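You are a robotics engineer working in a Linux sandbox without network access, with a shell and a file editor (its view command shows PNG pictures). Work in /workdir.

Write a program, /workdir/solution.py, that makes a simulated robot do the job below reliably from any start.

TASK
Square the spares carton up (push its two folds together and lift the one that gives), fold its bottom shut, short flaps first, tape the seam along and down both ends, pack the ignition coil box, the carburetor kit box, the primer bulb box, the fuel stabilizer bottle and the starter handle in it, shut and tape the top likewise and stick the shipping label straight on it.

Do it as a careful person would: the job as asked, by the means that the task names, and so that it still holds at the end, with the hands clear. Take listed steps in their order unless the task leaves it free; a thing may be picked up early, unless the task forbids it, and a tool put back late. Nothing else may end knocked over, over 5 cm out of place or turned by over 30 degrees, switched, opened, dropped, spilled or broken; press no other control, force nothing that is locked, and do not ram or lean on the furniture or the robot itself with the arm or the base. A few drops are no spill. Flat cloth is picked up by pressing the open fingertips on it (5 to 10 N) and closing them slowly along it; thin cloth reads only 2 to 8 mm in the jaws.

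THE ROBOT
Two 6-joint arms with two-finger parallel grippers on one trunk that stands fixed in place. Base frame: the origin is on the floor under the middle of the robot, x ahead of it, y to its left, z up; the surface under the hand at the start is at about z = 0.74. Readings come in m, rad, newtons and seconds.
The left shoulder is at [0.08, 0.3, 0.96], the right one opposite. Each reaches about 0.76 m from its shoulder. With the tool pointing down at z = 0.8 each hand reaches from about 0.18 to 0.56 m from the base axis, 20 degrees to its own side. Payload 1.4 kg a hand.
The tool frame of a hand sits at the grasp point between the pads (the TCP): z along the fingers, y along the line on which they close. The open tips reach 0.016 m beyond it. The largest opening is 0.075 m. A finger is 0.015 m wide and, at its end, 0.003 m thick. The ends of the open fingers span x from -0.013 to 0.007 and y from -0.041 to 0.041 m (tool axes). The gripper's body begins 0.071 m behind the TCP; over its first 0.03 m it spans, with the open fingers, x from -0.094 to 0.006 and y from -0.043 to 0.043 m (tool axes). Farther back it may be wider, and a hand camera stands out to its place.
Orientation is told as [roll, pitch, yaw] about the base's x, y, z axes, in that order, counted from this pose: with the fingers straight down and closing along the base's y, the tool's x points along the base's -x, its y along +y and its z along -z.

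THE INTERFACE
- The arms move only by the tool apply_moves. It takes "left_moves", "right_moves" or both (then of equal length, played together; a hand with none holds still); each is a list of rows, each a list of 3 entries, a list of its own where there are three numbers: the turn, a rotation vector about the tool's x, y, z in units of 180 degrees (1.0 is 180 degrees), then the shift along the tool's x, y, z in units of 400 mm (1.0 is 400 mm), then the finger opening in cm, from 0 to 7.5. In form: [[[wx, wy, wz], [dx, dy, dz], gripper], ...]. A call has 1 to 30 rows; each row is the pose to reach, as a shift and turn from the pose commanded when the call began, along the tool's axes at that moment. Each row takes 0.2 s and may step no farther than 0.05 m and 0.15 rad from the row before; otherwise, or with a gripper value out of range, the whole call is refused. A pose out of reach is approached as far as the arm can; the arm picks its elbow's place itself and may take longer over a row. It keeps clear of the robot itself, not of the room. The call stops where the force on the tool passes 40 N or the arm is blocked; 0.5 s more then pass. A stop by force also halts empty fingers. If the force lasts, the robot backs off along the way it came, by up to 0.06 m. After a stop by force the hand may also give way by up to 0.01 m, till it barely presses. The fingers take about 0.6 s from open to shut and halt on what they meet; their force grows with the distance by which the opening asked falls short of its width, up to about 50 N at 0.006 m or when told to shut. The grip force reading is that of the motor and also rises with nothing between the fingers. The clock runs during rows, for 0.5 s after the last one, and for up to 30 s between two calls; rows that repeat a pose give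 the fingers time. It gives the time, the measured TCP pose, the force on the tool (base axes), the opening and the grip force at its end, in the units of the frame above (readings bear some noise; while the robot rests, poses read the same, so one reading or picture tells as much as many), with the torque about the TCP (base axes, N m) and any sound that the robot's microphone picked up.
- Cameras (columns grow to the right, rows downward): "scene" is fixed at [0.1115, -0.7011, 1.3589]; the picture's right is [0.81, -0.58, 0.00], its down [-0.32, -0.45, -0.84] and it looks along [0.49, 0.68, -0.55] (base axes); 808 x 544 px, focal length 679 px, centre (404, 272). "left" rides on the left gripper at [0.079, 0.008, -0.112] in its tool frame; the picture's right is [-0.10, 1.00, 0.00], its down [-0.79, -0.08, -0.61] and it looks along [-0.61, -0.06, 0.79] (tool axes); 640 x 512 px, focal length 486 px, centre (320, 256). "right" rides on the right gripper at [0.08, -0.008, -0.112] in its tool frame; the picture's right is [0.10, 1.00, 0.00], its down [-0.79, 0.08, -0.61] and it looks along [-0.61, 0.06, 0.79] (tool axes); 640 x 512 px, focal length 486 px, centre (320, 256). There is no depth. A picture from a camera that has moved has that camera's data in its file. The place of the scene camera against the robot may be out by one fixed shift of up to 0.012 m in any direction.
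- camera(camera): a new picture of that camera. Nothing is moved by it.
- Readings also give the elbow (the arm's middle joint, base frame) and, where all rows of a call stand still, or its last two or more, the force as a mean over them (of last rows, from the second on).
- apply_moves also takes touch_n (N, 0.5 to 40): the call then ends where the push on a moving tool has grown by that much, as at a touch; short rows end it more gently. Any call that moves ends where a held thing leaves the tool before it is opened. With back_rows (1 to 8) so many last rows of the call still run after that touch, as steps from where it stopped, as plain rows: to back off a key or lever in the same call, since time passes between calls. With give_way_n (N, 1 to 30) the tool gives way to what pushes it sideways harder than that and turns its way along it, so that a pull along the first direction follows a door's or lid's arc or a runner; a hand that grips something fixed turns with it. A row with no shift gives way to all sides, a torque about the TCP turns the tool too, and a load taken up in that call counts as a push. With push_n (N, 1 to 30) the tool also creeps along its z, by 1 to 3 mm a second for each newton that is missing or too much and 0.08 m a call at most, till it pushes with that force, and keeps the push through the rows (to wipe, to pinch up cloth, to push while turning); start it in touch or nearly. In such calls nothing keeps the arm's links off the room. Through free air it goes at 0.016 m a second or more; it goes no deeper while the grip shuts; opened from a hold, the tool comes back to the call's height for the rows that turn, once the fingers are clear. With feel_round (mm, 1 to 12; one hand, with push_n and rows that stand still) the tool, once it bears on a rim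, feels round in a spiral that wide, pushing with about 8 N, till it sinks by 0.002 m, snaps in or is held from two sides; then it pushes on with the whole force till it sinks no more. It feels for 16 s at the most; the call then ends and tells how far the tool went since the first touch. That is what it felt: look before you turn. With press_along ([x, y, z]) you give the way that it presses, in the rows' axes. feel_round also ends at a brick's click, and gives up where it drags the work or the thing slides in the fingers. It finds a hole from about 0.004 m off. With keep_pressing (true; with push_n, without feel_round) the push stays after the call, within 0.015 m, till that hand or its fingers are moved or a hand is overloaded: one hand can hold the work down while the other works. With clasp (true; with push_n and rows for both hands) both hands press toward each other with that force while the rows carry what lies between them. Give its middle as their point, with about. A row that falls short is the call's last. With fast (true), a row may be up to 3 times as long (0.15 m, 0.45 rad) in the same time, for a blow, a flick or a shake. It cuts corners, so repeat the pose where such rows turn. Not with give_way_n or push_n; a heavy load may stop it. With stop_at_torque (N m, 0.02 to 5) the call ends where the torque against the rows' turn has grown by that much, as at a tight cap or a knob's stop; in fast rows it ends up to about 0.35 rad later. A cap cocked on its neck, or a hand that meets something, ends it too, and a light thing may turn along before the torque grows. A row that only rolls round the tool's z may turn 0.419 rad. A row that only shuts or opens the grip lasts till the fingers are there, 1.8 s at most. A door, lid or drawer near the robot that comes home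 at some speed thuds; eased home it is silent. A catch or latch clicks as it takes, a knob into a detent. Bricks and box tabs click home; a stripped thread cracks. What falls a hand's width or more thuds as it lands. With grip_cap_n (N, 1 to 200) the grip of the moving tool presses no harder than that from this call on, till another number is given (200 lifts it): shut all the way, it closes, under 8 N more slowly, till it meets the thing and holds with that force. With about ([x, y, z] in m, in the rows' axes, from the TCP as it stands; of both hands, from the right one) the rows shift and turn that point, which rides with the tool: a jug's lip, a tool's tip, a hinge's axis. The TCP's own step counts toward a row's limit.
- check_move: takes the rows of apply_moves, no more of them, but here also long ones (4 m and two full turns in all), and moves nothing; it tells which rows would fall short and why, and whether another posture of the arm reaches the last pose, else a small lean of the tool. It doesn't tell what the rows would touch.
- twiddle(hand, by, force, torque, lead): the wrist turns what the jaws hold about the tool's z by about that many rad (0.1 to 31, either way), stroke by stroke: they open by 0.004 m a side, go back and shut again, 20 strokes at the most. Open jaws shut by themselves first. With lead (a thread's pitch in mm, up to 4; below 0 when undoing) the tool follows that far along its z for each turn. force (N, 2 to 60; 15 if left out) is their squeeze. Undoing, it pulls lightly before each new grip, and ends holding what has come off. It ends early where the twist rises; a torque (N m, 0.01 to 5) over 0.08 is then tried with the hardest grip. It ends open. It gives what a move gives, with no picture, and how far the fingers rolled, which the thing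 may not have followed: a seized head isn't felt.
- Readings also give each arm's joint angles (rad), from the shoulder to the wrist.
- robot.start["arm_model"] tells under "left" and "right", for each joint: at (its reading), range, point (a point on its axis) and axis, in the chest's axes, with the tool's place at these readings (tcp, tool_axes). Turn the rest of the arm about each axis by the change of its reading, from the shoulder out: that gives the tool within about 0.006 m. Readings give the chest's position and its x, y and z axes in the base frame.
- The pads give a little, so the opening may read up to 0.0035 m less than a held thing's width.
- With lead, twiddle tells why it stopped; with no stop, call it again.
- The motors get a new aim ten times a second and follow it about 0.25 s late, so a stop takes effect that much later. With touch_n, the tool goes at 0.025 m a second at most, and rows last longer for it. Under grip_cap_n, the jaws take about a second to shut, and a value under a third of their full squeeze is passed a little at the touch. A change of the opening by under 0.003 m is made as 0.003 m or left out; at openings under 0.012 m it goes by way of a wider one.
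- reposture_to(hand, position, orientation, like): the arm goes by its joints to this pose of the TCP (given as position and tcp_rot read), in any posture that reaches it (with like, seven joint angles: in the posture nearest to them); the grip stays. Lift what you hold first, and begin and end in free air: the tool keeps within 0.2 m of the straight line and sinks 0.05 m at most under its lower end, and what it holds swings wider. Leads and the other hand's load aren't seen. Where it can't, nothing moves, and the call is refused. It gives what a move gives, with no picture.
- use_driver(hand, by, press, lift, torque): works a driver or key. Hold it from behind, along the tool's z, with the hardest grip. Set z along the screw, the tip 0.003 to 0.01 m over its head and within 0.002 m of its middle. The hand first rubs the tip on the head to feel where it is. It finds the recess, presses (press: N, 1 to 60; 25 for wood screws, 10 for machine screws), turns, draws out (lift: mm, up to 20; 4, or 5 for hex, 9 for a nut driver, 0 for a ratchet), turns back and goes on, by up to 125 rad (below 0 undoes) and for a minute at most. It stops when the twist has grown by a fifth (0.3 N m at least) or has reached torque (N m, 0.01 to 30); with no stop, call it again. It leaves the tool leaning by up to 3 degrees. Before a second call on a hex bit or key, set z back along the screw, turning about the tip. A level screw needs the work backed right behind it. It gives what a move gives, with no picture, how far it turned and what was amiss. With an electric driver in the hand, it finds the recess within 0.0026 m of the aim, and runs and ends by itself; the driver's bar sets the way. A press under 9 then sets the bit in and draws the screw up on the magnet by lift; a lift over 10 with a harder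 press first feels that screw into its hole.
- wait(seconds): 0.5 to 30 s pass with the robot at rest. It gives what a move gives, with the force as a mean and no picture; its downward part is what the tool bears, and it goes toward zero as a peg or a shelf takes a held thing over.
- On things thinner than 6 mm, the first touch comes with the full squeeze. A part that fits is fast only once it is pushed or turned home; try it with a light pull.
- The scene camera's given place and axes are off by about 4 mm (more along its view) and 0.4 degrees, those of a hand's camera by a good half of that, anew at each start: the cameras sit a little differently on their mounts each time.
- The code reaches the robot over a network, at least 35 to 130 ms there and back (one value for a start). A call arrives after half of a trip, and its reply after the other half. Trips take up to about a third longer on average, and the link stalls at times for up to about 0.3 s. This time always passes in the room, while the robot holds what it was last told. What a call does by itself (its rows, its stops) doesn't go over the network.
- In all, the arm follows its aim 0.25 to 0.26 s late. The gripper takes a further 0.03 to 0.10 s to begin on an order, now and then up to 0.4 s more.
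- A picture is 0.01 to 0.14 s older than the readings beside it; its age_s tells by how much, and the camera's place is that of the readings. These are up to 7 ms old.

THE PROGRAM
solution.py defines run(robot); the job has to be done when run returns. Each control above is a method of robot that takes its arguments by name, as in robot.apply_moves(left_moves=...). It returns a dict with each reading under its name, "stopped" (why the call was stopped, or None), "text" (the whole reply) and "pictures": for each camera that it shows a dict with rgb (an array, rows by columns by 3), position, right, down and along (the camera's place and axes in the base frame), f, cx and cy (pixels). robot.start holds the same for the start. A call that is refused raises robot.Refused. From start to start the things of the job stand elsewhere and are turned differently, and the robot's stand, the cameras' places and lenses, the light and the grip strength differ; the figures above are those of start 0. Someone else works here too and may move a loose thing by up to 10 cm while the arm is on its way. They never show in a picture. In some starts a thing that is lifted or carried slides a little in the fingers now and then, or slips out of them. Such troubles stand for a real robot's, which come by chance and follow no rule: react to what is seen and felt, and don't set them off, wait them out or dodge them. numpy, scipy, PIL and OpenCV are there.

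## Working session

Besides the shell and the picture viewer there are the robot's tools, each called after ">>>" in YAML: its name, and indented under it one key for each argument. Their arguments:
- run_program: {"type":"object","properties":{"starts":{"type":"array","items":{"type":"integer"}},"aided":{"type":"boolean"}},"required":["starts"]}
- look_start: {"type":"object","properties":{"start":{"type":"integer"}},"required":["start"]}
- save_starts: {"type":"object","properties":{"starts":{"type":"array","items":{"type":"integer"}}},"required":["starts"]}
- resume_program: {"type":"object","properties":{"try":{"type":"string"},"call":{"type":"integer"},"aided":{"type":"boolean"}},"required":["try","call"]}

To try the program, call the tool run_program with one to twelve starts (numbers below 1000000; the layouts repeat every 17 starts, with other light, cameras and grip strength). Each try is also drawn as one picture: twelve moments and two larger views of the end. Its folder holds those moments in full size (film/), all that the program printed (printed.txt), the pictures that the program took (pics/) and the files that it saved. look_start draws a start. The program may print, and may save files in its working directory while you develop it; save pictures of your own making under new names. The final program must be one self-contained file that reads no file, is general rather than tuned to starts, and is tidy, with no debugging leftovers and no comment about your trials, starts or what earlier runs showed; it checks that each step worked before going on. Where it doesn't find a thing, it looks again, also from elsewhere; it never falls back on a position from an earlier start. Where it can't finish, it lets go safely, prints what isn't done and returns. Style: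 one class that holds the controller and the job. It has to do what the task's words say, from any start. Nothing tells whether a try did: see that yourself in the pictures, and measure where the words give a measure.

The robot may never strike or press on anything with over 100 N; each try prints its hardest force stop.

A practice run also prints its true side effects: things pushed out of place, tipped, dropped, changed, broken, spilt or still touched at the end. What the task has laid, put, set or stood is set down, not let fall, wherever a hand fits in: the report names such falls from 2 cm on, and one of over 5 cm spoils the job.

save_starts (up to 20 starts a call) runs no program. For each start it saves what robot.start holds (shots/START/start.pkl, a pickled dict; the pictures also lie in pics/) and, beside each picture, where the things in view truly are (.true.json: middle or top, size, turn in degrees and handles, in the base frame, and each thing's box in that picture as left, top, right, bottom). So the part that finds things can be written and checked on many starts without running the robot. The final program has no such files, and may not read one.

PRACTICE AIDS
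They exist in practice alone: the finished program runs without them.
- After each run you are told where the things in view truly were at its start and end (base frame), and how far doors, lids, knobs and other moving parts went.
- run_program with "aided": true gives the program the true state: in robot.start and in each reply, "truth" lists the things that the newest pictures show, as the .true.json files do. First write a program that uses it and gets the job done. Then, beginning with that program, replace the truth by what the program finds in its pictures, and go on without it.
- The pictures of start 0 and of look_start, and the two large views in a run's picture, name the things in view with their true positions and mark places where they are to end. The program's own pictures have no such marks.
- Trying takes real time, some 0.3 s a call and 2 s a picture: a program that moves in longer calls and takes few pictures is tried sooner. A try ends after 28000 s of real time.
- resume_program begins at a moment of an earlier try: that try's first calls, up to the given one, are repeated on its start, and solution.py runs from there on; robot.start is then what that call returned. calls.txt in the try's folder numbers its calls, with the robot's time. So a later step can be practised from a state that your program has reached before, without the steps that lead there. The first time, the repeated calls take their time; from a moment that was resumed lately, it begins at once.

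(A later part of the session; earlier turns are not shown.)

```bash
cd /workdir; cat src/c_see.py src/e_look.py | cut -c1-220 | head -c 29500
```

```text
# ---------------------------------------------------------------- pictures

# A tint is log(red / green) + i log(blue / green). Colours: the hue, seen from the table's tint, and the
# strengths between which a pixel comes to count.
TABLE_TINT, GREY_TINT = -0.05 - 0.08j, 0.08 + 0.09j
COLOURS = {"blue": (130, 0.1, 0.4), "green": (-150, 0.12, 0.4), "red": (0, 0.25, 0.6), "orange": (-47, 0.5, 0.75),
           "card": (-41, 0.03, 0.36)}
EDGE = np.r_[np.linspace(0.04, 0.16, 10), 0, -np.linspace(0.16, 0.04, 10)]

# How far off the arms, the scene camera and a thing's pose may be, and how far from a model edges are sought.
ARM_SPREAD, SCENE_SPREAD = np.repeat([0.02, 0.02, 0.01, 0.002, 0.004], 3), np.repeat([0.007, 0.006], 3)
POSE_SPREAD = vec(0.03, 0.03, 15)
NEAR = (0.012, 0.007, 0.004, 0.004)
FAR = (0.03, 0.02) + NEAR


def ramp(value, low, high):
    return np.clip((value - low) / (high - low), 0, 1)


def camera_pose(shot):
    axes = np.array([shot["right"], shot["down"], shot["along"]]).T
    return np.array(shot["position"]), Rotation.from_matrix(axes).as_matrix()


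def project(picture, points):
    """The pixels (..., 2) of points (..., 3), and their depths."""
    local = (points - picture.eye) @ picture.axes
    return picture.centre + picture.focal * local[..., :2] / np.maximum(local[..., 2:], 0.01), local[..., 2]


def blocked(eye, points, boxes, reach=np.inf):
    """Whether the rays from the eye through the points meet a box within reach (1 is as far as the point)."""
    centre, axes, half = (np.array(part) for part in zip(*boxes))
    start = np.einsum("...bi,bij->...bj", eye[..., None, :] - centre, axes)
    rays = np.einsum("ni,bij->nbj", points - eye, axes) + 1e-12
    a, b = (-half - start) / rays, (half - start) / rays
    near, far = np.minimum(a, b).max(2), np.maximum(a, b).min(2)
    return ((near < far) & (far > 0) & (near < reach)).any(1)


def shadow(picture, hulls):
    """The pixels that convex bodies cover, each given by its corners."""
    cover = np.zeros((2 * picture.centre[::-1]).astype(int), np.uint8)
    for corners in hulls:
        pixels, depth = project(picture, corners)
        if depth.min() > 0.01:
            cv2.fillConvexPoly(cover, cv2.convexHull(np.clip(pixels, -9000, 9000).astype(np.int32)), 1)
    return cover


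def develop(rgb, cover):
    """A picture's four layers: two of tint as against a usual table's, light, and whether it is uncovered."""
    logs = np.log(cv2.GaussianBlur(rgb.astype(np.float32), (0, 0), 0.9) + 8)
    red, blue = logs[..., 0] - logs[..., 1], logs[..., 2] - logs[..., 1]
    red = np.where(logs[..., 0] > np.log(255), np.maximum(red, -0.7 * blue), red)
    layers = [red - TABLE_TINT.real, blue - TABLE_TINT.imag, logs.mean(2) - 4.4, 2 - 4 * cover.astype(np.float32)]
    return np.clip(128.5 + 80 * np.dstack(layers), 0, 255).astype(np.uint8)


def balance(picture, table):
    """Makes a developed picture's tint and light count from those of the table."""
    red, blue, light, free = (picture.image.transpose(2, 0, 1) - np.float32(128)) / 80
    unclipped = ramp(light, 1.135, 1.1)
    red, blue = (red - table.real) * unclipped, (blue - table.imag) * unclipped
    bare = (np.exp(-(red ** 2 + blue ** 2) / 0.002) * unclipped * (free > 0) * (light > -0.2))[::8, ::8] + 1e-6
    lit = bare * light[::8, ::8]
    local = (cv2.GaussianBlur(lit, (0, 0), 3) + 0.01 * lit.sum() / bare.sum()) / (cv2.GaussianBlur(bare, (0, 0), 3) + 0.01)
    picture.image[..., :3] = np.clip(128.5 + 80 * np.dstack([red, blue, light - cv2.resize(local, light.shape[::-1])]), 0, 255)


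def table_tint(pictures, spots):
    """The most common tint near the usual that developed pictures show at these spots of the table."""
    shown = [tones(picture, project(picture, spots[None, ~blocked(picture.eye, spots, FURNITURE[1:], 1)])[0])
             for picture in pictures]
    tints = np.concatenate([[0]] + [tint[(np.abs(tint) < 0.2) & (light < 1.08)] for _, tint, light in shown])
    table = np.median(tints.real) + 1j * np.median(tints.imag)
    for _ in range(6):
        table = np.average(tints, weights=np.exp(-np.abs(tints - table) ** 2 / 0.002))
    return complex(table)


def sample(image, pixels):
    """An image's values at pixels (n, m, 2); 0 outside it."""
    return cv2.remap(image, np.clip(pixels, -9, 9999).astype(np.float32) - 0.5, None, cv2.INTER_LINEAR)


def tones(picture, pixels):
    """Which of the pixels (n, m, 2) can be seen, and the tint and light of those."""
    values = sample(picture.image, pixels)
    seen = values[..., 3] == 255
    red, blue, light, _ = (values[seen].T - np.float32(128)) / 80
    return seen, red + 1j * blue, light


def likeness(picture, pixels, colours):
    """How much the pixels (n, m, 2) look like one of these colours, from 0 to 1; nan where they can't be seen."""
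    (seen, tint, light), values, maps = tones(picture, pixels), np.full(pixels.shape[:2], np.nan, np.float32), []
    pale = ramp(np.abs(tint - 0.8 * GREY_TINT), 0.28, 0.18)
    grey = ramp((tint * np.conj(GREY_TINT)).real / abs(GREY_TINT) ** 2, 0.2, 0.8)
    for colour in colours.split():
        if colour in COLOURS:
            hue, low, high = COLOURS[colour]
            maps.append(ramp(np.abs(tint), low, high) * ramp(np.abs(wrap(np.angle(tint, deg=True) - hue)), 36, 20))
        elif colour == "table":
            maps.append(ramp(np.abs(tint), 0.11, 0.06) * ramp(light, -0.9, -0.5))
        elif colour == "bare":
            maps.append(ramp(np.abs(tint), 0.065, 0.03) * ramp(light, -0.9, -0.5))
        else:
            maps.append(pale * {"grey": grey, "white": ramp(light, 0.06, 0.26), "dark": grey * ramp(light, -0.2, -0.55)}[colour])
    values[seen] = np.max(maps, 0)
    return values


def tape_depth(pictures, spot, normal, across, others):
    """How much less blue a spot of the seam is than the card beside it, in the picture that shows it best, or nan."""
    aside = np.array([-0.012, -0.006, 0.006, 0.012, -0.048, -0.042, -0.036, 0.036, 0.042, 0.048])
    for picture in sorted(pictures, key=lambda p: -p.focal * (p.eye - spot) @ normal / norm(p.eye - spot) ** 2):
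        seen, tint, _ = tones(picture, project(picture, spot + aside[None, :, None] * across)[0])
        if (seen[0, :4].all() and seen.sum() >= 7 and unit(picture.eye - spot) @ normal > 0.3
                and not blocked(picture.eye, spot[None], others, 1)[0]):
            return np.median(tint[4:].imag) - np.median(tint[:4].imag)
    return np.nan


def box_points(boxes, which, places):
    centre, axes, half = (np.array(part)[which] for part in zip(*boxes))
    return centre + np.einsum("nij,nj->ni", axes, places * half)


def outline(picture, boxes, others):
    """Points on the outline of boxes that the others don't hide.

    For each: the box, the place in it (-1 to 1 each way), the pixel and the outward normal."""
    which, places, ways = [], [], []
    for i, (centre, axes, half) in enumerate(boxes):
        eye, step = (picture.eye - centre) @ axes, 9 * max(norm(picture.eye - centre), 0.2) / picture.focal
        for a, b, c in product(range(3), (-1, 1), (-1, 1)):
            count = int(2 * half[a] / step + 0.5)
            if count and (b * eye[a - 1] > half[a - 1]) != (c * eye[a - 2] > half[a - 2]):
                edge = np.zeros((count, 3))
                edge[:, a], edge[:, a - 1], edge[:, a - 2] = (2 * np.arange(count) + 1) / count - 1, b, c
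                which, places, ways = which + [i] * count, places + list(edge), ways + [axes[:, a]] * count
    which, places, ways = np.array(which, int), np.reshape(places, (-1, 3)), np.reshape(ways, (-1, 3))
    points = box_points(boxes, which, places)
    pixels, depth = project(picture, points)
    out = unit(np.cross(ways, points - picture.eye))
    out *= (np.sign((out * (points - box_points(boxes, which, 0))).sum(1)) * depth / picture.focal)[:, None]
    keep = (depth > 0.04) & (np.abs(pixels - picture.centre) < picture.centre - 4).all(1)
    for beyond, among, reach in ((0.3, boxes, np.inf), (5, boxes, np.inf), (0, others, 0.98)):
        keep[keep] = ~blocked(picture.eye, (points + beyond * out)[keep], among, reach)
    return which[keep], places[keep], pixels[keep], unit(out[keep] @ picture.axes[:, :2])


def find_edges(picture, colours, pixels, normals, reach):
    """How far along the normals the colours end (nan where they don't), and which points can be seen at all."""
    steps = np.arange(-reach - 5, reach + 5.1, 0.5)
    profiles = likeness(picture, pixels[:, None] + normals[:, None] * steps[:, None], colours)
    drop = np.lib.stride_tricks.sliding_window_view(profiles, len(EDGE), 1) @ EDGE
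    best = np.nan_to_num(drop - 0.25 * np.abs(steps[10:-10]) / reach, nan=-1).argmax(1)
    return np.where(drop[np.arange(len(best)), best] > 0.35, steps[10:-10][best], np.nan), ~np.isnan(drop[:, 2 * reach])


def fit(build, guess, spread, pictures, reaches, others, expected=0):
    """Fits a model to the edges in pictures. build(values) gives its parts and may move the cameras.

    Gives the values, the share of the outline in sight that lies on an edge, and that outline's length in points."""
    values = np.array(guess, float)
    for reach in (*reaches, None):
        matches, good, seen = [], 0, 0
        for (k, (boxes, colours)), picture in product(enumerate(build(values)), pictures):
            which, places, pixels, normals = outline(picture, boxes, others)
            if len(which):
                scale = picture.focal / max(norm(boxes[0][0] - picture.eye), 0.15)
                far = max(3, round((reach or 0.006) * scale))
                offsets, visible = find_edges(picture, colours, pixels, normals, far)
                ok = ~np.isnan(offsets)
                good, seen = good + (visible & (np.abs(offsets) < max(2, 0.003 * scale))).sum(), seen + visible.sum()
                targets = (pixels * normals).sum(1) + offsets
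                matches.append((k, picture, which[ok], places[ok], normals[ok], targets[ok], np.full(ok.sum(), far / 4)))
        if reach is None or not matches:
            return values, good / max(seen, 1), seen

        def misses(trial):
            parts = build(trial)
            return np.concatenate([(project(picture, box_points(parts[k][0], which, places))[0] * normals).sum(1) - targets
                                   for k, picture, which, places, normals, targets, _ in matches])

        miss, scales = misses(values), np.concatenate([match[-1] for match in matches])
        slopes = np.stack([misses(values + 1e-3 * step) - miss for step in np.diag(spread)], 1) * 1e3
        change = np.zeros(len(values))
        for _ in range(8):
            weighted = slopes.T / (1 + ((miss + slopes @ change) / scales) ** 2) / np.maximum(2 * scales, 3) ** 2
            change = -np.linalg.solve(weighted @ slopes + np.eye(len(values)), weighted @ miss + (values - expected) / spread)
        values = values + change * spread


def search(parts, middle, face, pictures, others, reach, bearings, random):
    """The likeliest changes (x, y, turn about the middle) that bring parts to where the pictures show them.

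    face: axes whose third is the way in which the thing chiefly shows. What the other boxes cover doesn't count."""
    marks, free = [], [1 - shadow(picture, [c + (CUBE * (half + 0.004)) @ R.T for c, R, half in others]) for picture in pictures]
    for boxes, colours in parts[::-1]:
        boxes = moved(boxes, -vec(*middle[:2], TABLE), np.eye(3))
        inside = box_points(boxes, np.arange(100) % len(boxes), random.uniform(-0.9, 0.9, (100, 3)))
        local = inside @ face
        width = 0.012 + 0.04 * np.ptp(local, axis=0).max()
        ring = random.uniform(local.min(0) - 2 * width * (1 - UP), local.max(0) + 2 * width * (1 - UP), (1500, 3)) @ face.T
        ring = ring[np.abs(box_distance(ring, boxes).min(1) - width) < width / 2][:50]
        marks += [(inside, colours, 1), (ring, colours, -0.5)]
    marks += [(inside, colours.split()[0], 1), (ring, "table", face[2, 2] ** 2)]
    cell = 0.55 * width
    count, rim = int(reach / cell), int(max(norm(points[:, :2]).max() for points, _, _ in marks) / cell) + 1
    grid = cell * np.moveaxis(np.mgrid[-count - rim:count + rim + 1, -count - rim:count + rim + 1], 0, -1)

    @cache
    def evidence(colours, height):
        """The sums over the pictures of likeness and of sight, each to be multiplied by the normal of the face seen."""
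        world, total = np.dstack([middle[:2] + grid, np.full(grid.shape[:2], TABLE + 1.5 * cell * height)]), 0
        for picture, mask in zip(pictures, free):
            view, pixels = (picture.eye - world) / (picture.eye[2] - TABLE), project(picture, world)[0]
            like = likeness(picture, pixels, colours) - 0.3
            sight = ~np.isnan(like) * sample(mask, pixels) / np.maximum(norm(view), 0.5) ** 3
            total = total + np.float32(view) * np.float32([np.nan_to_num(like) * sight, sight])[..., None]
        return total

    size, found = 2 * count + 1, []
    scores = np.zeros((len(bearings), size, size), np.float32)
    for score, axes in zip(scores, about(UP, bearings)):
        for points, colours, weight in marks:
            cells = np.round(points @ axes.T / vec(cell, cell, 1.5 * cell)).astype(int) + [rim, rim, 0]
            layers = {k: evidence(colours, k) @ np.float32(axes @ face[:, 2]) for k in set(cells[:, 2])}
            layers = {k: like / (np.abs(sight) + 0.5) for k, (like, sight) in layers.items()}
            score += weight / len(points) * sum(layers[k][i:i + size, j:j + size] for i, j, k in cells)
        score[(middle[:2] + grid[rim:-rim, rim:-rim]) @ (axes @ face)[:2, 2] > 0.01] = -9
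    for _ in range(6):
        k, i, j = np.unravel_index(scores.argmax(), scores.shape)
        found.append(np.r_[grid[i + rim, j + rim], bearings[k]])
        scores[np.abs(wrap(bearings - bearings[k])) < 45, max(i - 5, 0):i + 6, max(j - 5, 0):j + 6] = -9
    return found

    # ------------------------------------------------------------ seeing

    def photo(self, source, held=True):
        """Takes a picture; the arms are left out of it, and so is what they hold unless held is False."""
        shot = self.robot.camera(camera=source)["pictures"][source]
        picture = SimpleNamespace(source=source, focal=shot["f"], centre=vec(shot["cx"], shot["cy"]), told=camera_pose(shot))
        if source in HANDS:
            arm, (eye, axes) = self.arm[source], picture.told
            R = axes @ arm.mount[1].T
            q = inverse(arm, eye - R @ arm.mount[0], R)[0]
            picture.q = q[0] + FLEX * (own_weight(arm, q) + self.load_torques(source, q, self.hand[source].push))[0]
        self.place_cameras([picture])
        cover = []
        for h, hand in self.hand.items():
            carried = np.r_[hand_balls(SIDE[h], 100 * self.reading[h + "_width"]), hand.held[:None if held else 0]]
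            centres, radii = arm_balls(self.arm[h], self.posture(h), carried)
            cover += list(centres[0][:, None] + (radii + (0.006 if h == source else 0.015))[:, None, None] * unit(CUBE))
        hidden = shadow(picture, cover)
        hidden[410:] |= source in HANDS
        picture.image = develop(shot["rgb"], hidden)
        if self.tints:
            balance(picture, self.tints[source])
        self.keep(picture, shot, cover)  #D
        return picture

    def photos(self, **options):
        return [self.photo(source, **options) for source in ("scene", *HANDS)]

    def place_cameras(self, pictures):
        """Gives pictures the places from which they were truly taken."""
        for picture in pictures:
            if picture.source == "scene":
                picture.eye, picture.axes = picture.told[0] + self.scene_error[:3], picture.told[1] @ turn(self.scene_error[3:])
        for h, arm in self.arm.items():
            own = [picture for picture in pictures if picture.source == h]
            if own:
                p, R, _, _ = forward(arm, np.array([picture.q for picture in own]) + arm.error[:6])
                eyes = p + arm.error[6:9] + R @ (arm.mount[0] + arm.error[9:12])
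                for picture, eye, axes in zip(own, eyes, R @ arm.mount[1] @ turn(arm.error[12:])):
                    picture.eye, picture.axes = eye, axes

    def view(self, h, target, distance, unlike=(), facing=ZERO):
        """Takes a hand, with its fingers shut, to look at a spot, and gives its picture in a list (empty if it can't).

        The arm's posture is as little like those of the pictures given as can be, or else near the present one.
        Where the spot is on a face, facing is its normal."""
        arm, hand, boxes = self.arm[h], self.hand[h], self.obstacles()
        backs = np.array([level(bearing) * cos(angle) + UP * sin(angle) for bearing in range(0, 360, 15) for angle in range(30, 79, 12)])
        R = np.array([frame(-back, np.cross(back, UP)) for back in backs])[:, None] @ about(UP, np.arange(0, 360, 20))
        R = R.reshape(-1, 3, 3) @ (arm.mount[1] @ about(X, 11)).T
        eyes = np.repeat(target + distance * backs, 18, 0)
        p = eyes - R @ arm.mount[0]
        q, others = self.solve(h, p, R)[0], [picture.q for picture in unlike if picture.source == h]
        costs = -0.5 * np.min([norm((q - other) * vec(1.5, 1, 1, 1, 1, 0.6)) for other in others], 0) if others else 0
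        costs = costs + 0.08 * np.abs(q - hand.q).sum(1) + 2 * np.maximum(0.1 - SIDE[h] * (p - target)[:, 1], 0)
        costs = costs + 2 * blocked(eyes, eyes + 0.6 * (target - eyes), self.obstacles("unknown"), 1) - 2 * np.repeat(backs @ facing, 18)
        for _ in range(3):
            k, worth = self.best(h, [(p, R, boxes, (), self.balls(OTHER[h]))], costs, 0)
            if k is None:
                break
            if self.route(h, q[k], 0) is not None:
                self.travel(h, p[k], R[k], 0)
                return [self.photo(h)]
            costs = costs + 9 * (norm(q - q[k]) < 0.6)
        print("   no view", h, target)  #D
        return []

    def match(self, name, thing, pictures, reaches=FAR, spread=(*POSE_SPREAD, 1e-5)):
        """The thing as it best fits the pictures near where it is thought to be, and how well it fits, from 0 to 1.

        The spread tells how far off its x, y, turn and height may be."""
        def changed(values):
            new = shifted(thing, values)
            if name != "carton":
                return altered(new, origin=new.origin + values[3] * UP)
            return altered(standing(new, skew=new.skew + values[3]), flaps=new.flaps + values[4:].reshape(2, 4))

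        if name == "carton":
            loose = [1e-3 if end in thing.taped else 12 if (2 * end - 1) * thing.axes[2, 2] > 0.5 else 1 for end in (BOTTOM, TOP)]
            spread = (*POSE_SPREAD, 1 if thing.taped else 8, *np.repeat(loose, 4))
        spread = np.array(spread)
        values, share, seen = fit(lambda trial: parts_of(name, changed(trial)), 0 * spread, spread, pictures, reaches,
                                  self.obstacles(name, "unknown"))
        return altered(changed(values), seen=seen), share * min(1, seen / 30)

    def seek(self, name, thing, pictures, reach):
        """The likeliest poses of a thing within reach of where it was."""
        face = thing.axes @ SHAPES[name][0][1] if name == "leaflet" else np.eye(3)
        bearings = np.arange(-60, 61, 10) if name == "carton" and reach < 0.5 else np.arange(0, 360, 10)
        changes = search(parts_of(name, thing), thing.origin, face, pictures, self.obstacles(name, "unknown")[1:], reach, bearings, self.random)
        return [shifted(thing, change) for change in changes]

    def find(self, name, guesses, pictures, reach=0.2):
        """The best match to one of the guesses, or, where none is good, to what lies within reach of them."""
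        def likeliest():
            """A match that is tried later has to be clearly better."""
            return reduce(lambda old, new: new if new[1] > old[1] + 0.02 else old, found)

        found = [self.match(name, guess, pictures) for guess in guesses if reach < 0.5]
        for guess in guesses:
            if not found or likeliest()[1] < (0.6 if name == "carton" else 0.7):
                found += [self.match(name, pose, pictures, (0.08, 0.05) * (name == "leaflet") + FAR)
                          for pose in self.seek(name, guess, pictures, reach)]
        found += [self.match(name, twin, pictures) for twin in twins(name, likeliest()[0])]
        self.judge(name, found)  #D
        return likeliest()

    def calibrate(self, pictures, reaches):
        """Fits the errors of the arms and cameras to the pictures of the things that are known; tells how well they fit."""
        things = {name: thing for name, thing in self.things.items() if name in LOOKS} | {"carton": self.carton}

        def build(values):
            self.arm["left"].error, self.arm["right"].error, self.scene_error = np.split(values[:36], [15, 30])
            self.place_cameras(pictures)
            return [part for (name, thing), change in zip(things.items(), values[36:].reshape(-1, 3))
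                    for part in parts_of(name, shifted(thing, change))]

        now = np.r_[self.arm["left"].error, self.arm["right"].error, self.scene_error, np.zeros(3 * len(things))]
        spread = np.r_[ARM_SPREAD, ARM_SPREAD, SCENE_SPREAD, np.tile(POSE_SPREAD, len(things))]
        values, share, _ = fit(build, now, spread, pictures, reaches, FURNITURE)
        self.things.update({name: shifted(thing, change) for (name, thing), change in zip(things.items(), values[36:].reshape(-1, 3))})
        self.carton = self.things.pop("carton")
        for h in HANDS:
            self.hand[h].q = self.posture(h)
        print("   calibrated", len(pictures), round(share, 2))  #D
        return share

    def slot_depth(self, carton, pictures):
        """How much darker the flat carton is where the slots between the flaps of its upper layer should be."""
        middle, along, _, half = walls(carton)
        spots = middle[3] - along[3] * half[3] + np.outer(np.r_[0.056:0.115:0.006, -0.056:-0.115:-0.006], carton.axes[:, 2])
        spots = spots[:, None] + np.outer(np.linspace(-0.012, 0.012, 17), along[0])
        values = np.concatenate([sample(picture.image, project(picture, spots)[0]) for picture in pictures])
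        light = values[values[..., 3].min(1) == 255, :, 2]
        return np.sum(np.median(light, 1) - light.min(1))

    def learn_tints(self, pictures):
        """Takes each camera's tint from the table round the flat carton."""
        spots = (self.carton.origin + self.random.uniform(-0.27, 0.27, (3000, 3))) * vec(1, 1, 0) + TABLE * UP
        spots = spots[np.abs(box_distance(spots, panels(self.carton)).min(1) - 0.04) < 0.025]
        self.tints = {source: table_tint([picture for picture in pictures if picture.source == source], spots)
                      for source in ("scene", *HANDS)}
        for picture in pictures:
            balance(picture, self.tints[picture.source])

    def find_flat_carton(self, pictures):
        """Finds the flat carton and, from it, roughly the errors of the arms and cameras; adds to the pictures."""
        self.carton = self.seek("carton", flat_carton(0.3, 0, 0), pictures, 0.7)[0]
        for h in HANDS:
            for _ in range(3):
                pictures += self.view(h, self.carton.origin, 0.48, pictures)
            self.park(h)
        self.calibrate(pictures, (0.05, 0.04) + FAR)
        self.carton = max((shifted(self.carton, (0, 0, a)) for a in (0, 180)), key=lambda c: self.slot_depth(c, pictures))
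        if self.calibrate(pictures, FAR) < 0.65:
            raise RuntimeError("the flat carton wasn't seen well")
        self.learn_tints(pictures)

    def find_table(self, pictures):
        """Fits the table's top, from the leaflet that stands near its back edge."""
        leaflet = self.things["leaflet"]
        guess = altered(leaflet, origin=leaflet.origin - 0.195 * leaflet.axes[:, 1])

        def top(change):
            return [(shifted(guess, change).origin, shifted(guess, change).axes, vec(0.6, 0.345, 0.0005))]

        change, share, seen = fit(lambda trial: [(top(trial), "bare")], ZERO, vec(0.04, 0.04, 8), pictures,
                           (0.12, 0.08, 0.05, 0.03, 0.02), self.obstacles()[1:])
        print("   table", change, round(share, 2), seen)  #D
        self.table = top(change)[0]

    def survey(self):
        """Finds all things, and from them the errors of the arms and cameras. The hands stay high till all is known."""
        self.things, self.carton, self.tints = {"unknown": make_thing(ZERO, np.eye(3))}, None, {}
        for h in HANDS:
            self.park(h)
        pictures = [self.photo("scene")]
        for bearings, reaches in (((25, -10, -45), (0.3, 0.55)), ((60, 100, 135), (0.3, 0.5)), ((80, 45, 5, -30), (0.42, 0.65))):
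            for h in HANDS:
                for bearing, reach in product(bearings, reaches):
                    pictures += self.view(h, COLUMN * vec(1, SIDE[h], 1) + reach * level(SIDE[h] * bearing) + TABLE * UP, 0.52)
                self.park(h)
            if self.carton is None:
                self.find_flat_carton(pictures)
            for least in (0.5, 0.38):
                for name in [name for name in LOOKS if name not in self.things][::-1]:
                    thing, share = self.find(name, [make_thing(vec(0.3, 0, TABLE), np.eye(3))], pictures, 0.7)
                    if share > least:
                        self.things[name] = thing
                self.calibrate(pictures, FAR)
            missing = [name for name in LOOKS if name not in self.things]
            if not missing:
                break
        else:
            raise RuntimeError("not found: " + ", ".join(missing))
        del self.things["unknown"]
        self.find_table(pictures)
        for h, names in (("left", list(SPARES)[:3]), ("right", ("tape gun", "label feeder"))):
            for distance in (0.26, 0.33, 0.26, 0.33):
                pictures += self.view(h, self.carton.origin, distance, pictures)
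            for name in names:
                pictures += self.view(h, self.things[name].origin, 0.26, pictures)
            self.park(h)
        self.calibrate(pictures, NEAR)
        if self.match("carton", self.carton, pictures, ())[1] < 0.7:
            raise RuntimeError("the carton has moved while it was being looked at")

    def see_carton(self):
        """Looks where the carton is and in which of the states that it may be in, and at what lies round it; gives the pictures."""
        pictures = []
        for tips in ((), (), (90, 180, 270)):
            for h in HANDS:
                if not self.hand[h].load:
                    pictures += self.view(h, self.carton.origin, 0.44, pictures)
            pictures.append(self.photo("scene"))
            tipped = [standing(self.carton, axes=self.carton.axes @ about(X, tip)) for tip in tips if self.carton.skew > 75]
            carton, share = self.find("carton", [self.carton, *self.maybe, *tipped], pictures)
            if share > 0.55:
                self.carton, self.maybe = carton, []
                break
        else:
            raise RuntimeError("the carton isn't seen as it should be")
        for name, thing in self.things.items():
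            there, share = self.match(name, thing, pictures, ())
            if there.seen > 25 and share < 0.25 and not self.packed(name):
                there, share = self.find(name, [thing], pictures)
                self.things[name] = there if share > 0.5 else thing
        return pictures

    def check_carton(self):
        """Makes sure, just before it is touched, that the carton is still where it was."""
        pictures = self.photos()
        if self.match("carton", self.carton, pictures, NEAR)[1] < 0.4:
            carton, share = self.find("carton", [self.carton], pictures)
            if share > 0.5 and np.ptp([walls(carton)[0], walls(self.carton)[0]], axis=0).max() > 0.012:
                self.carton = carton
                raise RuntimeError("the carton has been moved")

    def see(self, name, h):
        """Looks where a thing is on the table and on which of its sides it lies, from as many places as it takes."""
        old, pictures = self.things[name], []
        ways = [old.axes] + [about(axis, angle) for axis, angle in ((X, 0), (X, -90), (Y, -90))] * (name in SPARES)
        guesses = [lying(name, old.origin, axes) for axes in ways]
        for distance, count, reach, least in ((0.3, 1, 0.2, 0.7), (0.42, 4, 0.2, 0.65), (0.3, 4, 0.2, 0.45), (0.5, 4, 0.7, 0.5)):
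            target = old.origin if distance > 0.3 or not pictures or share < 0.35 else thing.origin
            pictures += self.view(h, vec(*target[:2], TABLE), distance, pictures) + [self.photo("scene")]
            thing, share = self.find(name, guesses[:count], pictures, reach)
            if share > least and self.on_table(thing.origin) > -0.02:
                self.things[name] = thing
                return thing
        raise RuntimeError(f"the {name} isn't to be seen")

    def approach(self, h, name, grasp, grip):
        """Takes a hand to a pose that is given in a thing's axes, and makes sure from there where the thing lies."""
        old = self.things[name]
        self.travel(h, *gripping(old, grasp), grip)
        pictures = [self.photo(h)]
        (thing, share), *others = [self.match(name, pose, pictures, spread=(0.008, 0.008, 8, 0.006)) for pose in [old] + twins(name, old)]
    
```

```bash
cd /workdir; tail -n 22 src/e_look.py; cat src/g_job.py src/j_run.py src/z_dev.py e32.py
```

```text
        old = self.things[name]
        self.travel(h, *gripping(old, grasp), grip)
        pictures = [self.photo(h)]
        (thing, share), *others = [self.match(name, pose, pictures, spread=(0.008, 0.008, 8, 0.006)) for pose in [old] + twins(name, old)]
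        print("   approach", name[:7], self.off(name, old), "->", self.off(name, thing), "dz %.0f" % (1e3 * (thing.origin[2] - TABLE)), round(share, 2), thing.seen, [round(o[1], 2) for o in others])  #D
        if share > max([0.6] + [other - 0.15 for _, other in others]) and apart(thing, old) < 0.015:
            self.things[name] = thing
        elif apart(self.see(name, h), old) < 0.015:
            self.travel(h, *gripping(self.things[name], grasp), grip)
        else:
            raise RuntimeError(f"the {name} wasn't where it had been")

    def see_held(self, h):  #D[
        """Looks how what a hand holds has slid or turned between the fingers."""
        name, (place, axes) = self.hand[h].load, self.hand[h].grasp

        def grasp(change):
            return place + axes @ vec(change[0], 0, change[1]), axes @ about(Y, change[2])

        change, share, seen = fit(lambda trial: parts_of(name, self.held_thing(h, grasp(trial))), ZERO, vec(0.008, 0.005, 6),
                                  [self.photo(h, held=False)], NEAR, FURNITURE)
        print("   held", name[:7], f"#{self.n}", change, round(share, 2), seen)  #D  #D]

    # ------------------------------------------------------------ the carton

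    def plan_carry(self, start, goal):
        """How both hands clasp the carton by two walls and take it to the goal: their ways and the plan's worth."""
        spin = rotvec_of(goal.axes @ start.axes.T)
        count = 2 + int(np.degrees(norm(spin)) / 8)
        cartons = [standing(start, origin=start.origin + (goal.origin - start.origin) * f, axes=turn(spin * f) @ start.axes)
                   for f in np.linspace(0, 1, count)]
        cartons = [start] + [altered(c, origin=c.origin + 0.014 * UP) for c in cartons] + [goal]
        around, lean, flip, roll = np.array(list(product(range(0, 360, 6), (52, 58, 64, 70), (0, 180), (0, 18, -18)))).T
        turns, boxes = about(X, around) @ about(Y, -lean) @ about(Y, -90) @ about(UP, 90 + flip + roll), self.obstacles("carton")
        costs = abs(lean - 62) / 60 + abs(roll) / 50

        def poses(normal, carton, gap, rows=slice(None)):
            R = carton.axes @ frame(UP, normal) @ turns[rows]
            spot = normal * (np.abs(normal) @ vec(LENGTH, WIDTH, 0) / 2 + CARD + gap)
            return touching(carton.origin + carton.axes @ spot, carton.axes @ normal, R), R

        def stages_of(option, h):
            some = [(start, 0.025), (goal, 0.025)] + [(c, 0) for c in [start, goal] + cartons[1:-1:3] + cartons[-2:-1]]
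            return [(*poses(option[h], c, gap), boxes, panels(c)) for c, gap in some], costs + 0.3 * abs(option[h][1])

        normals = [n for n in (X, -X, Y, -Y) if max(abs(c.axes[2] @ n) for c in (start, goal)) < 0.3
                   and (start.axes + goal.axes)[1] @ n > 0.3]
        found, worth = self.share([{h: SIDE[h] * normal for h in HANDS} for normal in normals], stages_of)
        if found is None:
            return SimpleNamespace(worth=worth, goal=goal)
        normal, picks = found[0]["left"], found[1]
        steps = [(start, 0.025, 0), (start, 0, 0)] + [(c, 0, 7 if normal[0] else 5.5) for c in cartons] + [(goal, 0, 0), (goal, 0.025, 0)]
        ways = {h: [(*poses(normal * SIDE[h], c, gap, k), 0, -squeeze * SIDE[h] * c.axes @ normal) for c, gap, squeeze in steps]
                for h, k in picks.items()}
        return SimpleNamespace(worth=worth, goal=goal, ways=ways,
                               note=(normal, {h: (around[k], lean[k], flip[k], roll[k]) for h, k in picks.items()}),  #D
                               )

    def carry(self, plan):
        print("   carry", plan.goal.origin[:2], round(heading(plan.goal.axes[:, 0])), plan.goal.axes[:, 2].round(), round(plan.worth, 2), str(plan.note).replace("np.int64", ""))  #D
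        self.reach(plan.ways)
        self.maybe = [plan.goal]
        for rows, speed, hold in ((slice(1, 3), 0.05, 1), (slice(3, -3), 0.1, 0), (slice(-3, None), 0.05, 0)):
            self.move({h: way[rows] for h, way in plan.ways.items()}, speed=speed, hold=hold)
        self.carton, self.maybe = plan.goal, [self.carton]
        self.see_carton()

    @staticmethod
    def good_enough(plans):
        """The first plan that is at ease, else the best."""
        seen = []
        for plan in plans:
            seen.append(plan)
            if plan.worth > 0.35:
                break
        return max(seen, key=lambda plan: plan.worth)

    def stand(self, end, place):
        """Stands the carton at a work place with this end up: tips it as often as it takes, and turns it.

        Where it hasn't followed a turn, the next turn is wider."""
        def at(origin, bearing, tip=0):
            return standing(carton, origin=origin, axes=about(UP, wrap(bearing - now, 180)) @ carton.axes @ about(X, tip))

        lag = 0
        for _ in range(8):
            carton, bearing = self.carton, heading(place.axes[:, 0])
            rise, now = (2 * end - 1) * carton.axes[2, 2], heading(carton.axes[:, 0])
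            if rise > 0.9 and abs(wrap(bearing - now, 180)) < 8 and norm((carton.origin - place.origin)[:2]) < 0.02:
                return
            tips = [tip for tip in (90, -90) if (2 * end - 1) * (carton.axes @ about(X, tip))[2, 2] > rise + 0.5]
            if tips:
                spots = [self.across.origin + vec(x, y, 0) for y, x in product((0, 0.035, -0.035), (0, -0.025, 0.025))]
                tips.sort(key=lambda tip: (at(spots[0], 90, tip).axes @ at(spots[0], 90).axes.T)[2, 0])
                tipped = self.good_enough(altered(self.plan_carry(at(spot, 90), at(spot, 90, tip)), spot=spot)
                                          for spot, tip in product(spots, tips))
                there = abs(wrap(now - 90, 180)) < 5 and norm((carton.origin - tipped.spot)[:2]) < 0.012
                goals = [tipped.goal] + [at(tipped.spot, 90)] * (not there)
            else:
                goals = [at(place.origin, bearing + lag)] + [at(place.origin, now + wrap(bearing - now, 180) / 2)] * bool(
                    abs(wrap(bearing - now, 180)) > 20)
            plan = self.good_enough(self.plan_carry(carton, goal) for goal in goals)
            if plan.worth == -np.inf:
                raise RuntimeError("the carton can't be clasped")
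            self.carry(plan)
            lag = np.clip(wrap(heading(plan.goal.axes[:, 0]) - heading(self.carton.axes[:, 0]), 180), -15, 15) * (abs(
                wrap(heading(self.carton.axes[:, 0]) - now, 180)) < 8)
        raise RuntimeError("the carton didn't come to stand as it should")

    # ------------------------------------------------------------ the flaps

    def plan_flap(self, h, carton, end, wall, stages, radius, side, aside, fence):
        """How a hand bears on a flap, from outside (side 1) or from inside (-1).

        A stage gives the flap's angle (None: at rest), the tips' gap from it and their distance from the hinge."""
        turns, follow = np.concatenate([self.turns] * 2), np.repeat([0.0, 0.3], len(self.turns))
        rest, boxes = carton.flaps[end, wall], self.obstacles("carton") + fence
        head_on = np.abs(turns[:, :, 2] @ walls(carton)[2][wall])

        def poses(rows, angle, gap=0.0, out=radius):
            angle = rest if angle is None else angle
            inner = max(angle, 0) if side > 0 else angle
            hinge, edge, face = flap_frame(carton, end, wall, inner)
            R = turn(np.outer(follow[rows], np.radians(inner) * np.cross(face, edge))) @ turns[rows]
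            point = hinge + FLAP * flap_frame(carton, end, wall, angle)[1] - (FLAP - out) * edge
            return touching(point + side * (CARD / 2 + gap) * face + aside * walls(carton)[1][wall % 2], side * face, R), R, side * face

        def at(angle, gap=0.0, out=radius, force=0.0):
            p, R, face = poses(slice(k, k + 1), angle, gap, out)
            return p[0], R[0], 0, -face * force

        k, worth = self.best(h, [(*poses(slice(None), *stage)[:2], boxes,
                                  panels(bent(carton, end, [wall], rest if stage[0] is None else stage[0]))) for stage in stages],
                             0.2 * (1 + side * turns[:, :, 2] @ flap_frame(carton, end, wall, side * 60)[2])
                             + 8 * np.maximum(head_on - 0.45, 0) * (rest < 25))
        return SimpleNamespace(hand=h, end=end, wall=wall, side=side, radius=radius, at=at, worth=worth, fresh=abs(rest) < 15, angle=rest,
                               force=CREASE[wall % 2] / radius)

    def plan_flaps(self, end, flaps, stages, radii, side=1, asides=(0,)):
        """Each hand's work on the flap of its side. The arms keep to their sides of the carton's middle."""
        middle, along, inward, _ = walls(self.carton)
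        near, far = sorted(flaps, key=lambda i: -middle[i][1])
        fence = [(self.carton.origin, frame(UP, inward[near]), vec(0.001, 0.4 if flaps == SHORT else 0.15, 0.6))]
        works = [max((self.plan_flap(h, self.carton, end, wall, stages, radius, side, aside, fence) for aside in asides),
                     key=lambda work: work.worth) for h, wall, radius in zip(HANDS, (near, far), radii)]
        print("   plans", [round(float(work.worth), 2) for work in works])  #D
        if min(work.worth for work in works) == -np.inf:
            raise RuntimeError("the flaps are out of reach")
        return works

    def sweep(self, works, goal):
        """Pushes flaps on step by step, each time with the force that the last step took; tells whether they got there."""
        for step in range(12):
            ways, gains = {}, []
            for work in works:
                angles = work.angle + work.side * np.arange(-20, 50, 1.5)
                misses = np.array([p + R @ TIP for p, R, *_ in map(work.at, angles)]) - self.point(work.hand)
                now = angles[np.argmin(norm(misses))]
                felt = self.felt(work.hand) @ work.at(now, force=1)[3]
                print("   sweep", work.hand, round(now), "off %.3f" % norm(misses).min(), "f %.1f" % felt, self.felt(work.hand).round(1))  #D
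                left = work.side * (goal - now)
                if work.fresh and (step == 2 and felt < 0.35 * work.force or norm(misses).min() > 0.0135):
                    return False
                if left > 3:
                    force = np.clip(felt, 0.5 * work.force, 1.4 * work.force)
                    ways[work.hand] = [work.at(now + work.side * min(22, left + 3) * f / 3, force=force) for f in (1, 2, 3)]
                    gains.append(work.side * (now - work.angle))
                work.angle = now
            if not ways or step > 1 and max(gains) < 2.5:
                break
            self.move(ways, speed=0.07, strict=False)
        return all(work.side * (goal - work.angle) < 12 for work in works)

    def let_spring(self, works, seconds):
        """Holds the flaps till their creases have set, lets them spring back and looks which of them have been bent."""
        self.trace("bent")  #D
        self.wait(seconds)
        self.move({work.hand: [work.at(work.angle * f) for f in np.linspace(0.95, 0.5, 5)] + [work.at(0.45 * work.angle, 0.015)]
                   for work in works}, speed=0.06)
        states = [self.carton]
        for work in works:
            states = [bent(state, work.end, [work.wall], 0.58 * work.angle) for state in states] + states
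        self.carton, *self.maybe = states
        self.see_carton()

    def splay(self, end, flaps, angle):
        """Bends two opposite flaps out."""
        stages = [(None, 0.012), (None, 0.012, FLAP + 0.02), (-18,), (angle / 2,), (angle,)]
        works = self.plan_flaps(end, flaps, stages, (0.056, 0.056), -1, (0, 0.02, -0.02))
        self.reach({work.hand: [work.at(*stages[1])] for work in works})
        self.move({work.hand: [work.at(*stages[0]), work.at(None)] for work in works}, speed=0.06)
        self.settle(*HANDS, within=0.003)
        self.sweep(works, angle)
        self.let_spring(works, 4)

    def fold(self, end, flaps):
        """Bends two opposite flaps in at once, so that each hand takes up the other's push; tells whether both came.

        Where one has been bent already, its hand pins the carton down by it while the other is bent."""
        radii = (0.06, 0.051) if flaps == LONG else (0.055, 0.055)
        works = self.plan_flaps(end, flaps, [(90,), (45,), (0,), (None, 0.004), (None, 0.02)], radii)
        self.reach({work.hand: [work.at(None, 0.02)] for work in works})
        self.move({work.hand: [work.at(None)] for work in works}, speed=0.05)
        self.settle(*HANDS, within=0.003)
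        behind, ahead = sorted(works, key=lambda work: work.angle)
        if ahead.angle > max(behind.angle, 0) + 25:
            self.sweep([ahead], 90)
            self.nudge(ahead.hand, push=5 * walls(self.carton)[2][ahead.wall] - 15 * UP)
            done = self.sweep([behind], 90)
        else:
            done = self.sweep(works, 90)
        self.let_spring(works, 4 if flaps == LONG and done else 0.5)
        return done and self.carton.flaps[end, flaps].min() > 25

    def crease(self, end):
        """Bends both short flaps on into the carton, so far that they spring back only till they lie level."""
        angle = 152 if end == BOTTOM else 145
        works = self.plan_flaps(end, SHORT, [(angle,), (90,), (None,), (None, 0.02)], (0.05, 0.05), asides=(0, 0.02, -0.02))
        self.reach({work.hand: [work.at(None, 0.02)] for work in works})
        self.move({work.hand: [work.at(None)] for work in works}, speed=0.06)
        done = self.sweep(works, 90) and self.sweep(works, angle)
        self.let_spring(works, 10)
        return done

    def shut_short(self, end):
        """Folds the short flaps in; where they stay up, the long ones are bent out of their way."""
        self.stand(end, self.across)
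        if self.carton.flaps[end, SHORT].min() < 30 and not self.fold(end, SHORT):
            if self.carton.flaps[end, SHORT].max() < 25:
                self.stand(end, self.slanted)
                self.splay(end, LONG, -35)
            raise RuntimeError("the short flaps didn't go down")
        if not self.crease(end):
            raise RuntimeError("the short flaps didn't go down far enough")

    def shut_long(self, end):
        self.stand(end, self.slanted)
        if not self.fold(end, LONG):
            if self.failures and self.carton.flaps[end, LONG].max() < 15:
                self.shut_short(end)
            raise RuntimeError("the long flaps didn't go down")

    # ------------------------------------------------------------ the whole job

    def open_top(self):
        self.stand(TOP, self.across)
        self.splay(TOP, SHORT, -80)

    def let_go(self):
        """Takes the hands off what they touch, and sets down what they hold where it came from."""
        self.move({h: [(*self.pose(h), None, ZERO)] for h in HANDS}, speed=0.05, strict=False)
        for h in HANDS:
            self.back_off(h)
        for h, hand in self.hand.items():
            if hand.load in WARES:
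                self.put(h, self.homes[hand.load])

    def recover(self):
        """Lets go, and looks at the carton and for what has fallen. What fell over the carton and isn't beside it lies in it."""
        self.let_go()
        if self.across:
            self.see_carton()
        if self.fallen:
            name, h = self.fallen
            try:
                self.see(name, h)
            except RuntimeError:
                if name not in SPARES or not self.packed(name):
                    raise
            if name in SPARES:
                del self.homes[name]
            self.fallen = None

    def attempt(self, step, *args):
        """Does a step; after a failure it lets go, looks and tries again. Tells whether the step was done."""
        for self.failures in range(7):
            try:
                if self.failures:
                    self.recover()
                step(*args)
                return True
            except (RuntimeError, self.robot.Refused) as trouble:
                print("Trouble:", trouble)
                self.note()  #D
        return False

    def begin(self):
        self.survey()
        self.choose_places()

    def steps(self):
        def shut(end, name):
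            return [(f"folding the {name}'s short flaps", self.shut_short, end),
                    (f"folding the {name}'s long flaps", self.shut_long, end), (f"taping the {name}", self.tape, end)]

        return [("finding the things", self.begin), ("squaring the carton up", self.square_up), *shut(BOTTOM, "bottom"),
                ("standing the carton upright", self.open_top), *[(f"packing the {name}", self.pack, name) for name in SPARES],
                *shut(TOP, "top"), ("labelling the carton", self.label), ("checking the label", self.check_label)]

    def work(self, steps):
        while steps and self.attempt(*steps[0][1:]):
            self.mark(steps[0][0])  #D
            steps = steps[1:]
        if steps:
            self.attempt(self.let_go)
            print("Not done:", ", ".join(step[0] for step in steps))
        for h in HANDS:
            self.attempt(self.park, h)


import pickle, os, time as _time, traceback
np.set_printoptions(precision=4, suppress=True, linewidth=220)
_LOG = open("log.txt", "w") if os.getcwd() != "/workdir" else __import__("sys").stdout
_print = print
def print(*a): _LOG.write(" ".join(str(x) for x in a) + "\n"); _LOG.flush()
WN = ["front", "right", "back", "left"]
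class Spy:
    def __init__(s, robot, dev): s.robot, s.dev, s.start, s.Refused = robot, dev, robot.start, robot.Refused
    def __getattr__(s, name):
        def call(**kw):
            r = getattr(s.robot, name)(**kw); s.dev.n += 1; s.dev.upd(r)
            x = [l for l in r.get("text", "").split("\n") if l and not l.startswith(("t:", "left_", "right_", "chest", "right joints", "left joints", "stops so far"))]
            if r.get("stopped") or "out of reach" in r.get("text", ""): print("  STOP", s.dev.n, x)
            elif name != "camera" and x: print("  TEXT", s.dev.n, x)
            return r
        return call
def true_pose(t, n): return vec(*t["centre"][:2], t["yaw"] - 90 * (n == "starter handle"))
class Dev(Packer):
    def __init__(s, robot, state=None):
        s.n = 0; s.k = 0; s.T = {}; s.seen = {}; s.upd(robot.start); s._fake = getattr(robot, "rows", None) == 0
        start = robot.start
        if state:
            first = pickle.load(open(f"/workdir/runs/{state[0]}/pics.pkl", "rb"))
            robot.start = start = dict(first, **{k: v for k, v in start.items() if k != "pictures"})
        else: pickle.dump(start, open("pics.pkl", "wb"))
        super().__init__(Spy(robot, s))
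        if state:
            pickle.dump(first, open("pics.pkl", "wb"))
            f = open(f"/workdir/runs/{state[0]}/states.pkl", "rb"); got = None
            try:
                while True:
                    n, b = pickle.load(f)
                    if n <= state[1]: got = b
            except EOFError: pass
            s.__dict__.update(pickle.loads(got)); s.n = state[1]
            for c in [s.carton, s.across, s.slanted, *s.maybe]:
                if c and not hasattr(c, "taped"): c.taped = ()
            for h in HANDS:
                if not hasattr(s.hand[h], "grasp"): s.hold(h)
    def upd(s, r):
        if r.get("truth"): s.seen = {t["name"].replace("red ", ""): t for t in r["truth"]}; s.T.update(s.seen)
    def keep(s, picture, shot, cover):
        if s._fake: return
        rec = dict(n=s.n, t=s.reading["t"], png=cv2.imencode(".png", shot["rgb"], [16, 1])[1], cover=np.float32(cover), truth=s.seen,
                   **{k: v for k, v in vars(picture).items() if k != "image"})
        picture.n = s.n
        with open("pics.pkl", "ab") as f: pickle.dump(rec, f)
    def off(s, name, thing):
        if name == "carton":
            c = s.true_carton(s.T)
            if c is None: return "?"
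            R = thing.axes @ c.axes.T
            return "%.0f %.0f %.0f mm %.1f deg sk %.0f/%.0f" % (*(1e3 * (thing.origin - c.origin)), np.degrees(rotvec_of(R))[2], thing.skew, c.skew)
        if name not in s.T: return "at %.3f %.3f %.0f" % (*thing.origin[:2], heading(thing.axes[:, 0]))
        t = true_pose(s.T[name], name)
        return "%.0f %.0f mm %.1f deg" % (*(1e3 * (thing.origin[:2] - t[:2])), wrap(heading(thing.axes[:, 0]) - t[2], 180 if "box" in name else 360))
    def judge(s, name, found):
        print("   find", name[:7], f"#{s.n}", " | ".join(s.off(name, t) + " %.2f %d" % (sh, t.seen) for t, sh in sorted(found, key=lambda x: -x[1])[:2]))
    def mark(s, name):
        print("MARK", name, "call", s.n, "t", s.reading["t"], "cpu %.0f" % _time.process_time()); s.save()
    def save(s):
        b = pickle.dumps({k: v for k, v in s.__dict__.items() if k not in ("robot", "reading", "turns") and not k.startswith("_")})
        with open("states.pkl", "ab") as f: pickle.dump((s.n, b), f)
    def play(s, rows, **kw):
        s.save()
        try: return super().play(rows, **kw)
        finally: s.save()
    def true_carton(s, T=None):
        T = s.seen if T is None else T
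        c = altered(s.carton) if s.carton else make_carton(ZERO, np.eye(3), 2.); c.flaps = c.flaps.copy(); names = {"spares carton": 0}
        for i, w in enumerate(WN):
            if i: names[f"spares carton {w} wall"] = i
            for e, en in enumerate(("bottom", "top")):
                n = f"spares carton {w} {en} flap"; names[n] = 4 + 4 * e + i
                if n in T: c.flaps[e, i] = T[n]["now"]
            if i and f"spares carton {w} wall" in T: a = T[f"spares carton {w} wall"]["now"]; c.skew = 180 - a if i == 2 else a
        c0 = altered(c, origin=ZERO, axes=np.eye(3)); P = panels(c0); A, B = [], []
        for n, k in names.items():
            if n in T:
                A.append(P[k][0]); B.append(T[n]["centre"])
                if k >= 4: A.append(flap_frame(c0, k // 4 - 1, k % 4, 0)[0]); B.append(T[n]["pivot"])
        if len(A) < 4: return None
        A, B = np.array(A), np.array(B); R = Rotation.align_vectors(B - B.mean(0), A - A.mean(0))[0].as_matrix()
        c.axes, c.origin = R, B.mean(0) - R @ A.mean(0); c.known = [k for n, k in names.items() if n in T]
        return c
    def show(s, c):
        if c is None: return "unseen"
        z = c.axes[:, 2]; f = lambda e: " ".join("%d" % c.flaps[e, i] if 4 + 4 * e + i in getattr(c, "known", range(12)) else "?" for i in range(4))
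        return f"at {c.origin.round(3)} x {heading(c.axes[:, 0]):.1f} z {z.round(2)} skew {c.skew:.0f} bot [{f(0)}] top [{f(1)}]"
    def rep(s, *hands):
        for h in hands or HANDS:
            (p, R), (a, Ra) = s.pose(h), s.aim(h)
            print(f"  #{s.n} t={s.reading['t']} {h[0]} pt", s.point(h).round(3), "e", (1e3 * (s.point(h) - a - Ra @ s.hand[h].contact)).round(1), "deg", np.degrees(rotvec_of(R @ Ra.T)).round(1), "F", s.reading[h + "_ft_force"], "w", s.reading[h + "_width"], s.reading[h + "_grasp_force"])
    def snap(s, name, *cams):
        s.k += 1; T = {}
        for c in cams or ("scene",):
            p = s.robot.camera(camera=c)["pictures"][c]; T.update(s.seen)
            cv2.imwrite(f"s{s.k:02d}_{name}_{c}.jpg", np.ascontiguousarray(p["rgb"][:, :, ::-1]), [1, 90])
        c = s.true_carton(T); print("==", name, f"#{s.n}", s.show(c)); return c
    def true_things(s):
        s.things = {n: make_thing(vec(*t["centre"][:2], TABLE if n not in SPARES else t["foot_top_z"][0]), about(UP, true_pose(t, n)[2])) for n, t in s.T.items() if n in SHAPES}
    def trace(s, name, *cams):
        s.snap(name, "scene", *cams); s.rep()
    def sweep(s,works,goal):
        ok=super().sweep(works,goal)
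        if s._fake:
            s.move({w.hand:[w.at(goal)] for w in works})
            for w in works: w.angle=goal
        return ok or s._fake
    def note(s):
        print("    at", " < ".join(f"{f.name}:{f.lineno}" for f in traceback.extract_tb(__import__("sys").exc_info()[2])[::-1][:5]), f"#{s.n}"); s.snap("trouble")
def run(robot):
    d = Dev(robot)
    try: d.work(d.steps())
    except Exception: print(traceback.format_exc()[-900:])
    d.snap("end")
```

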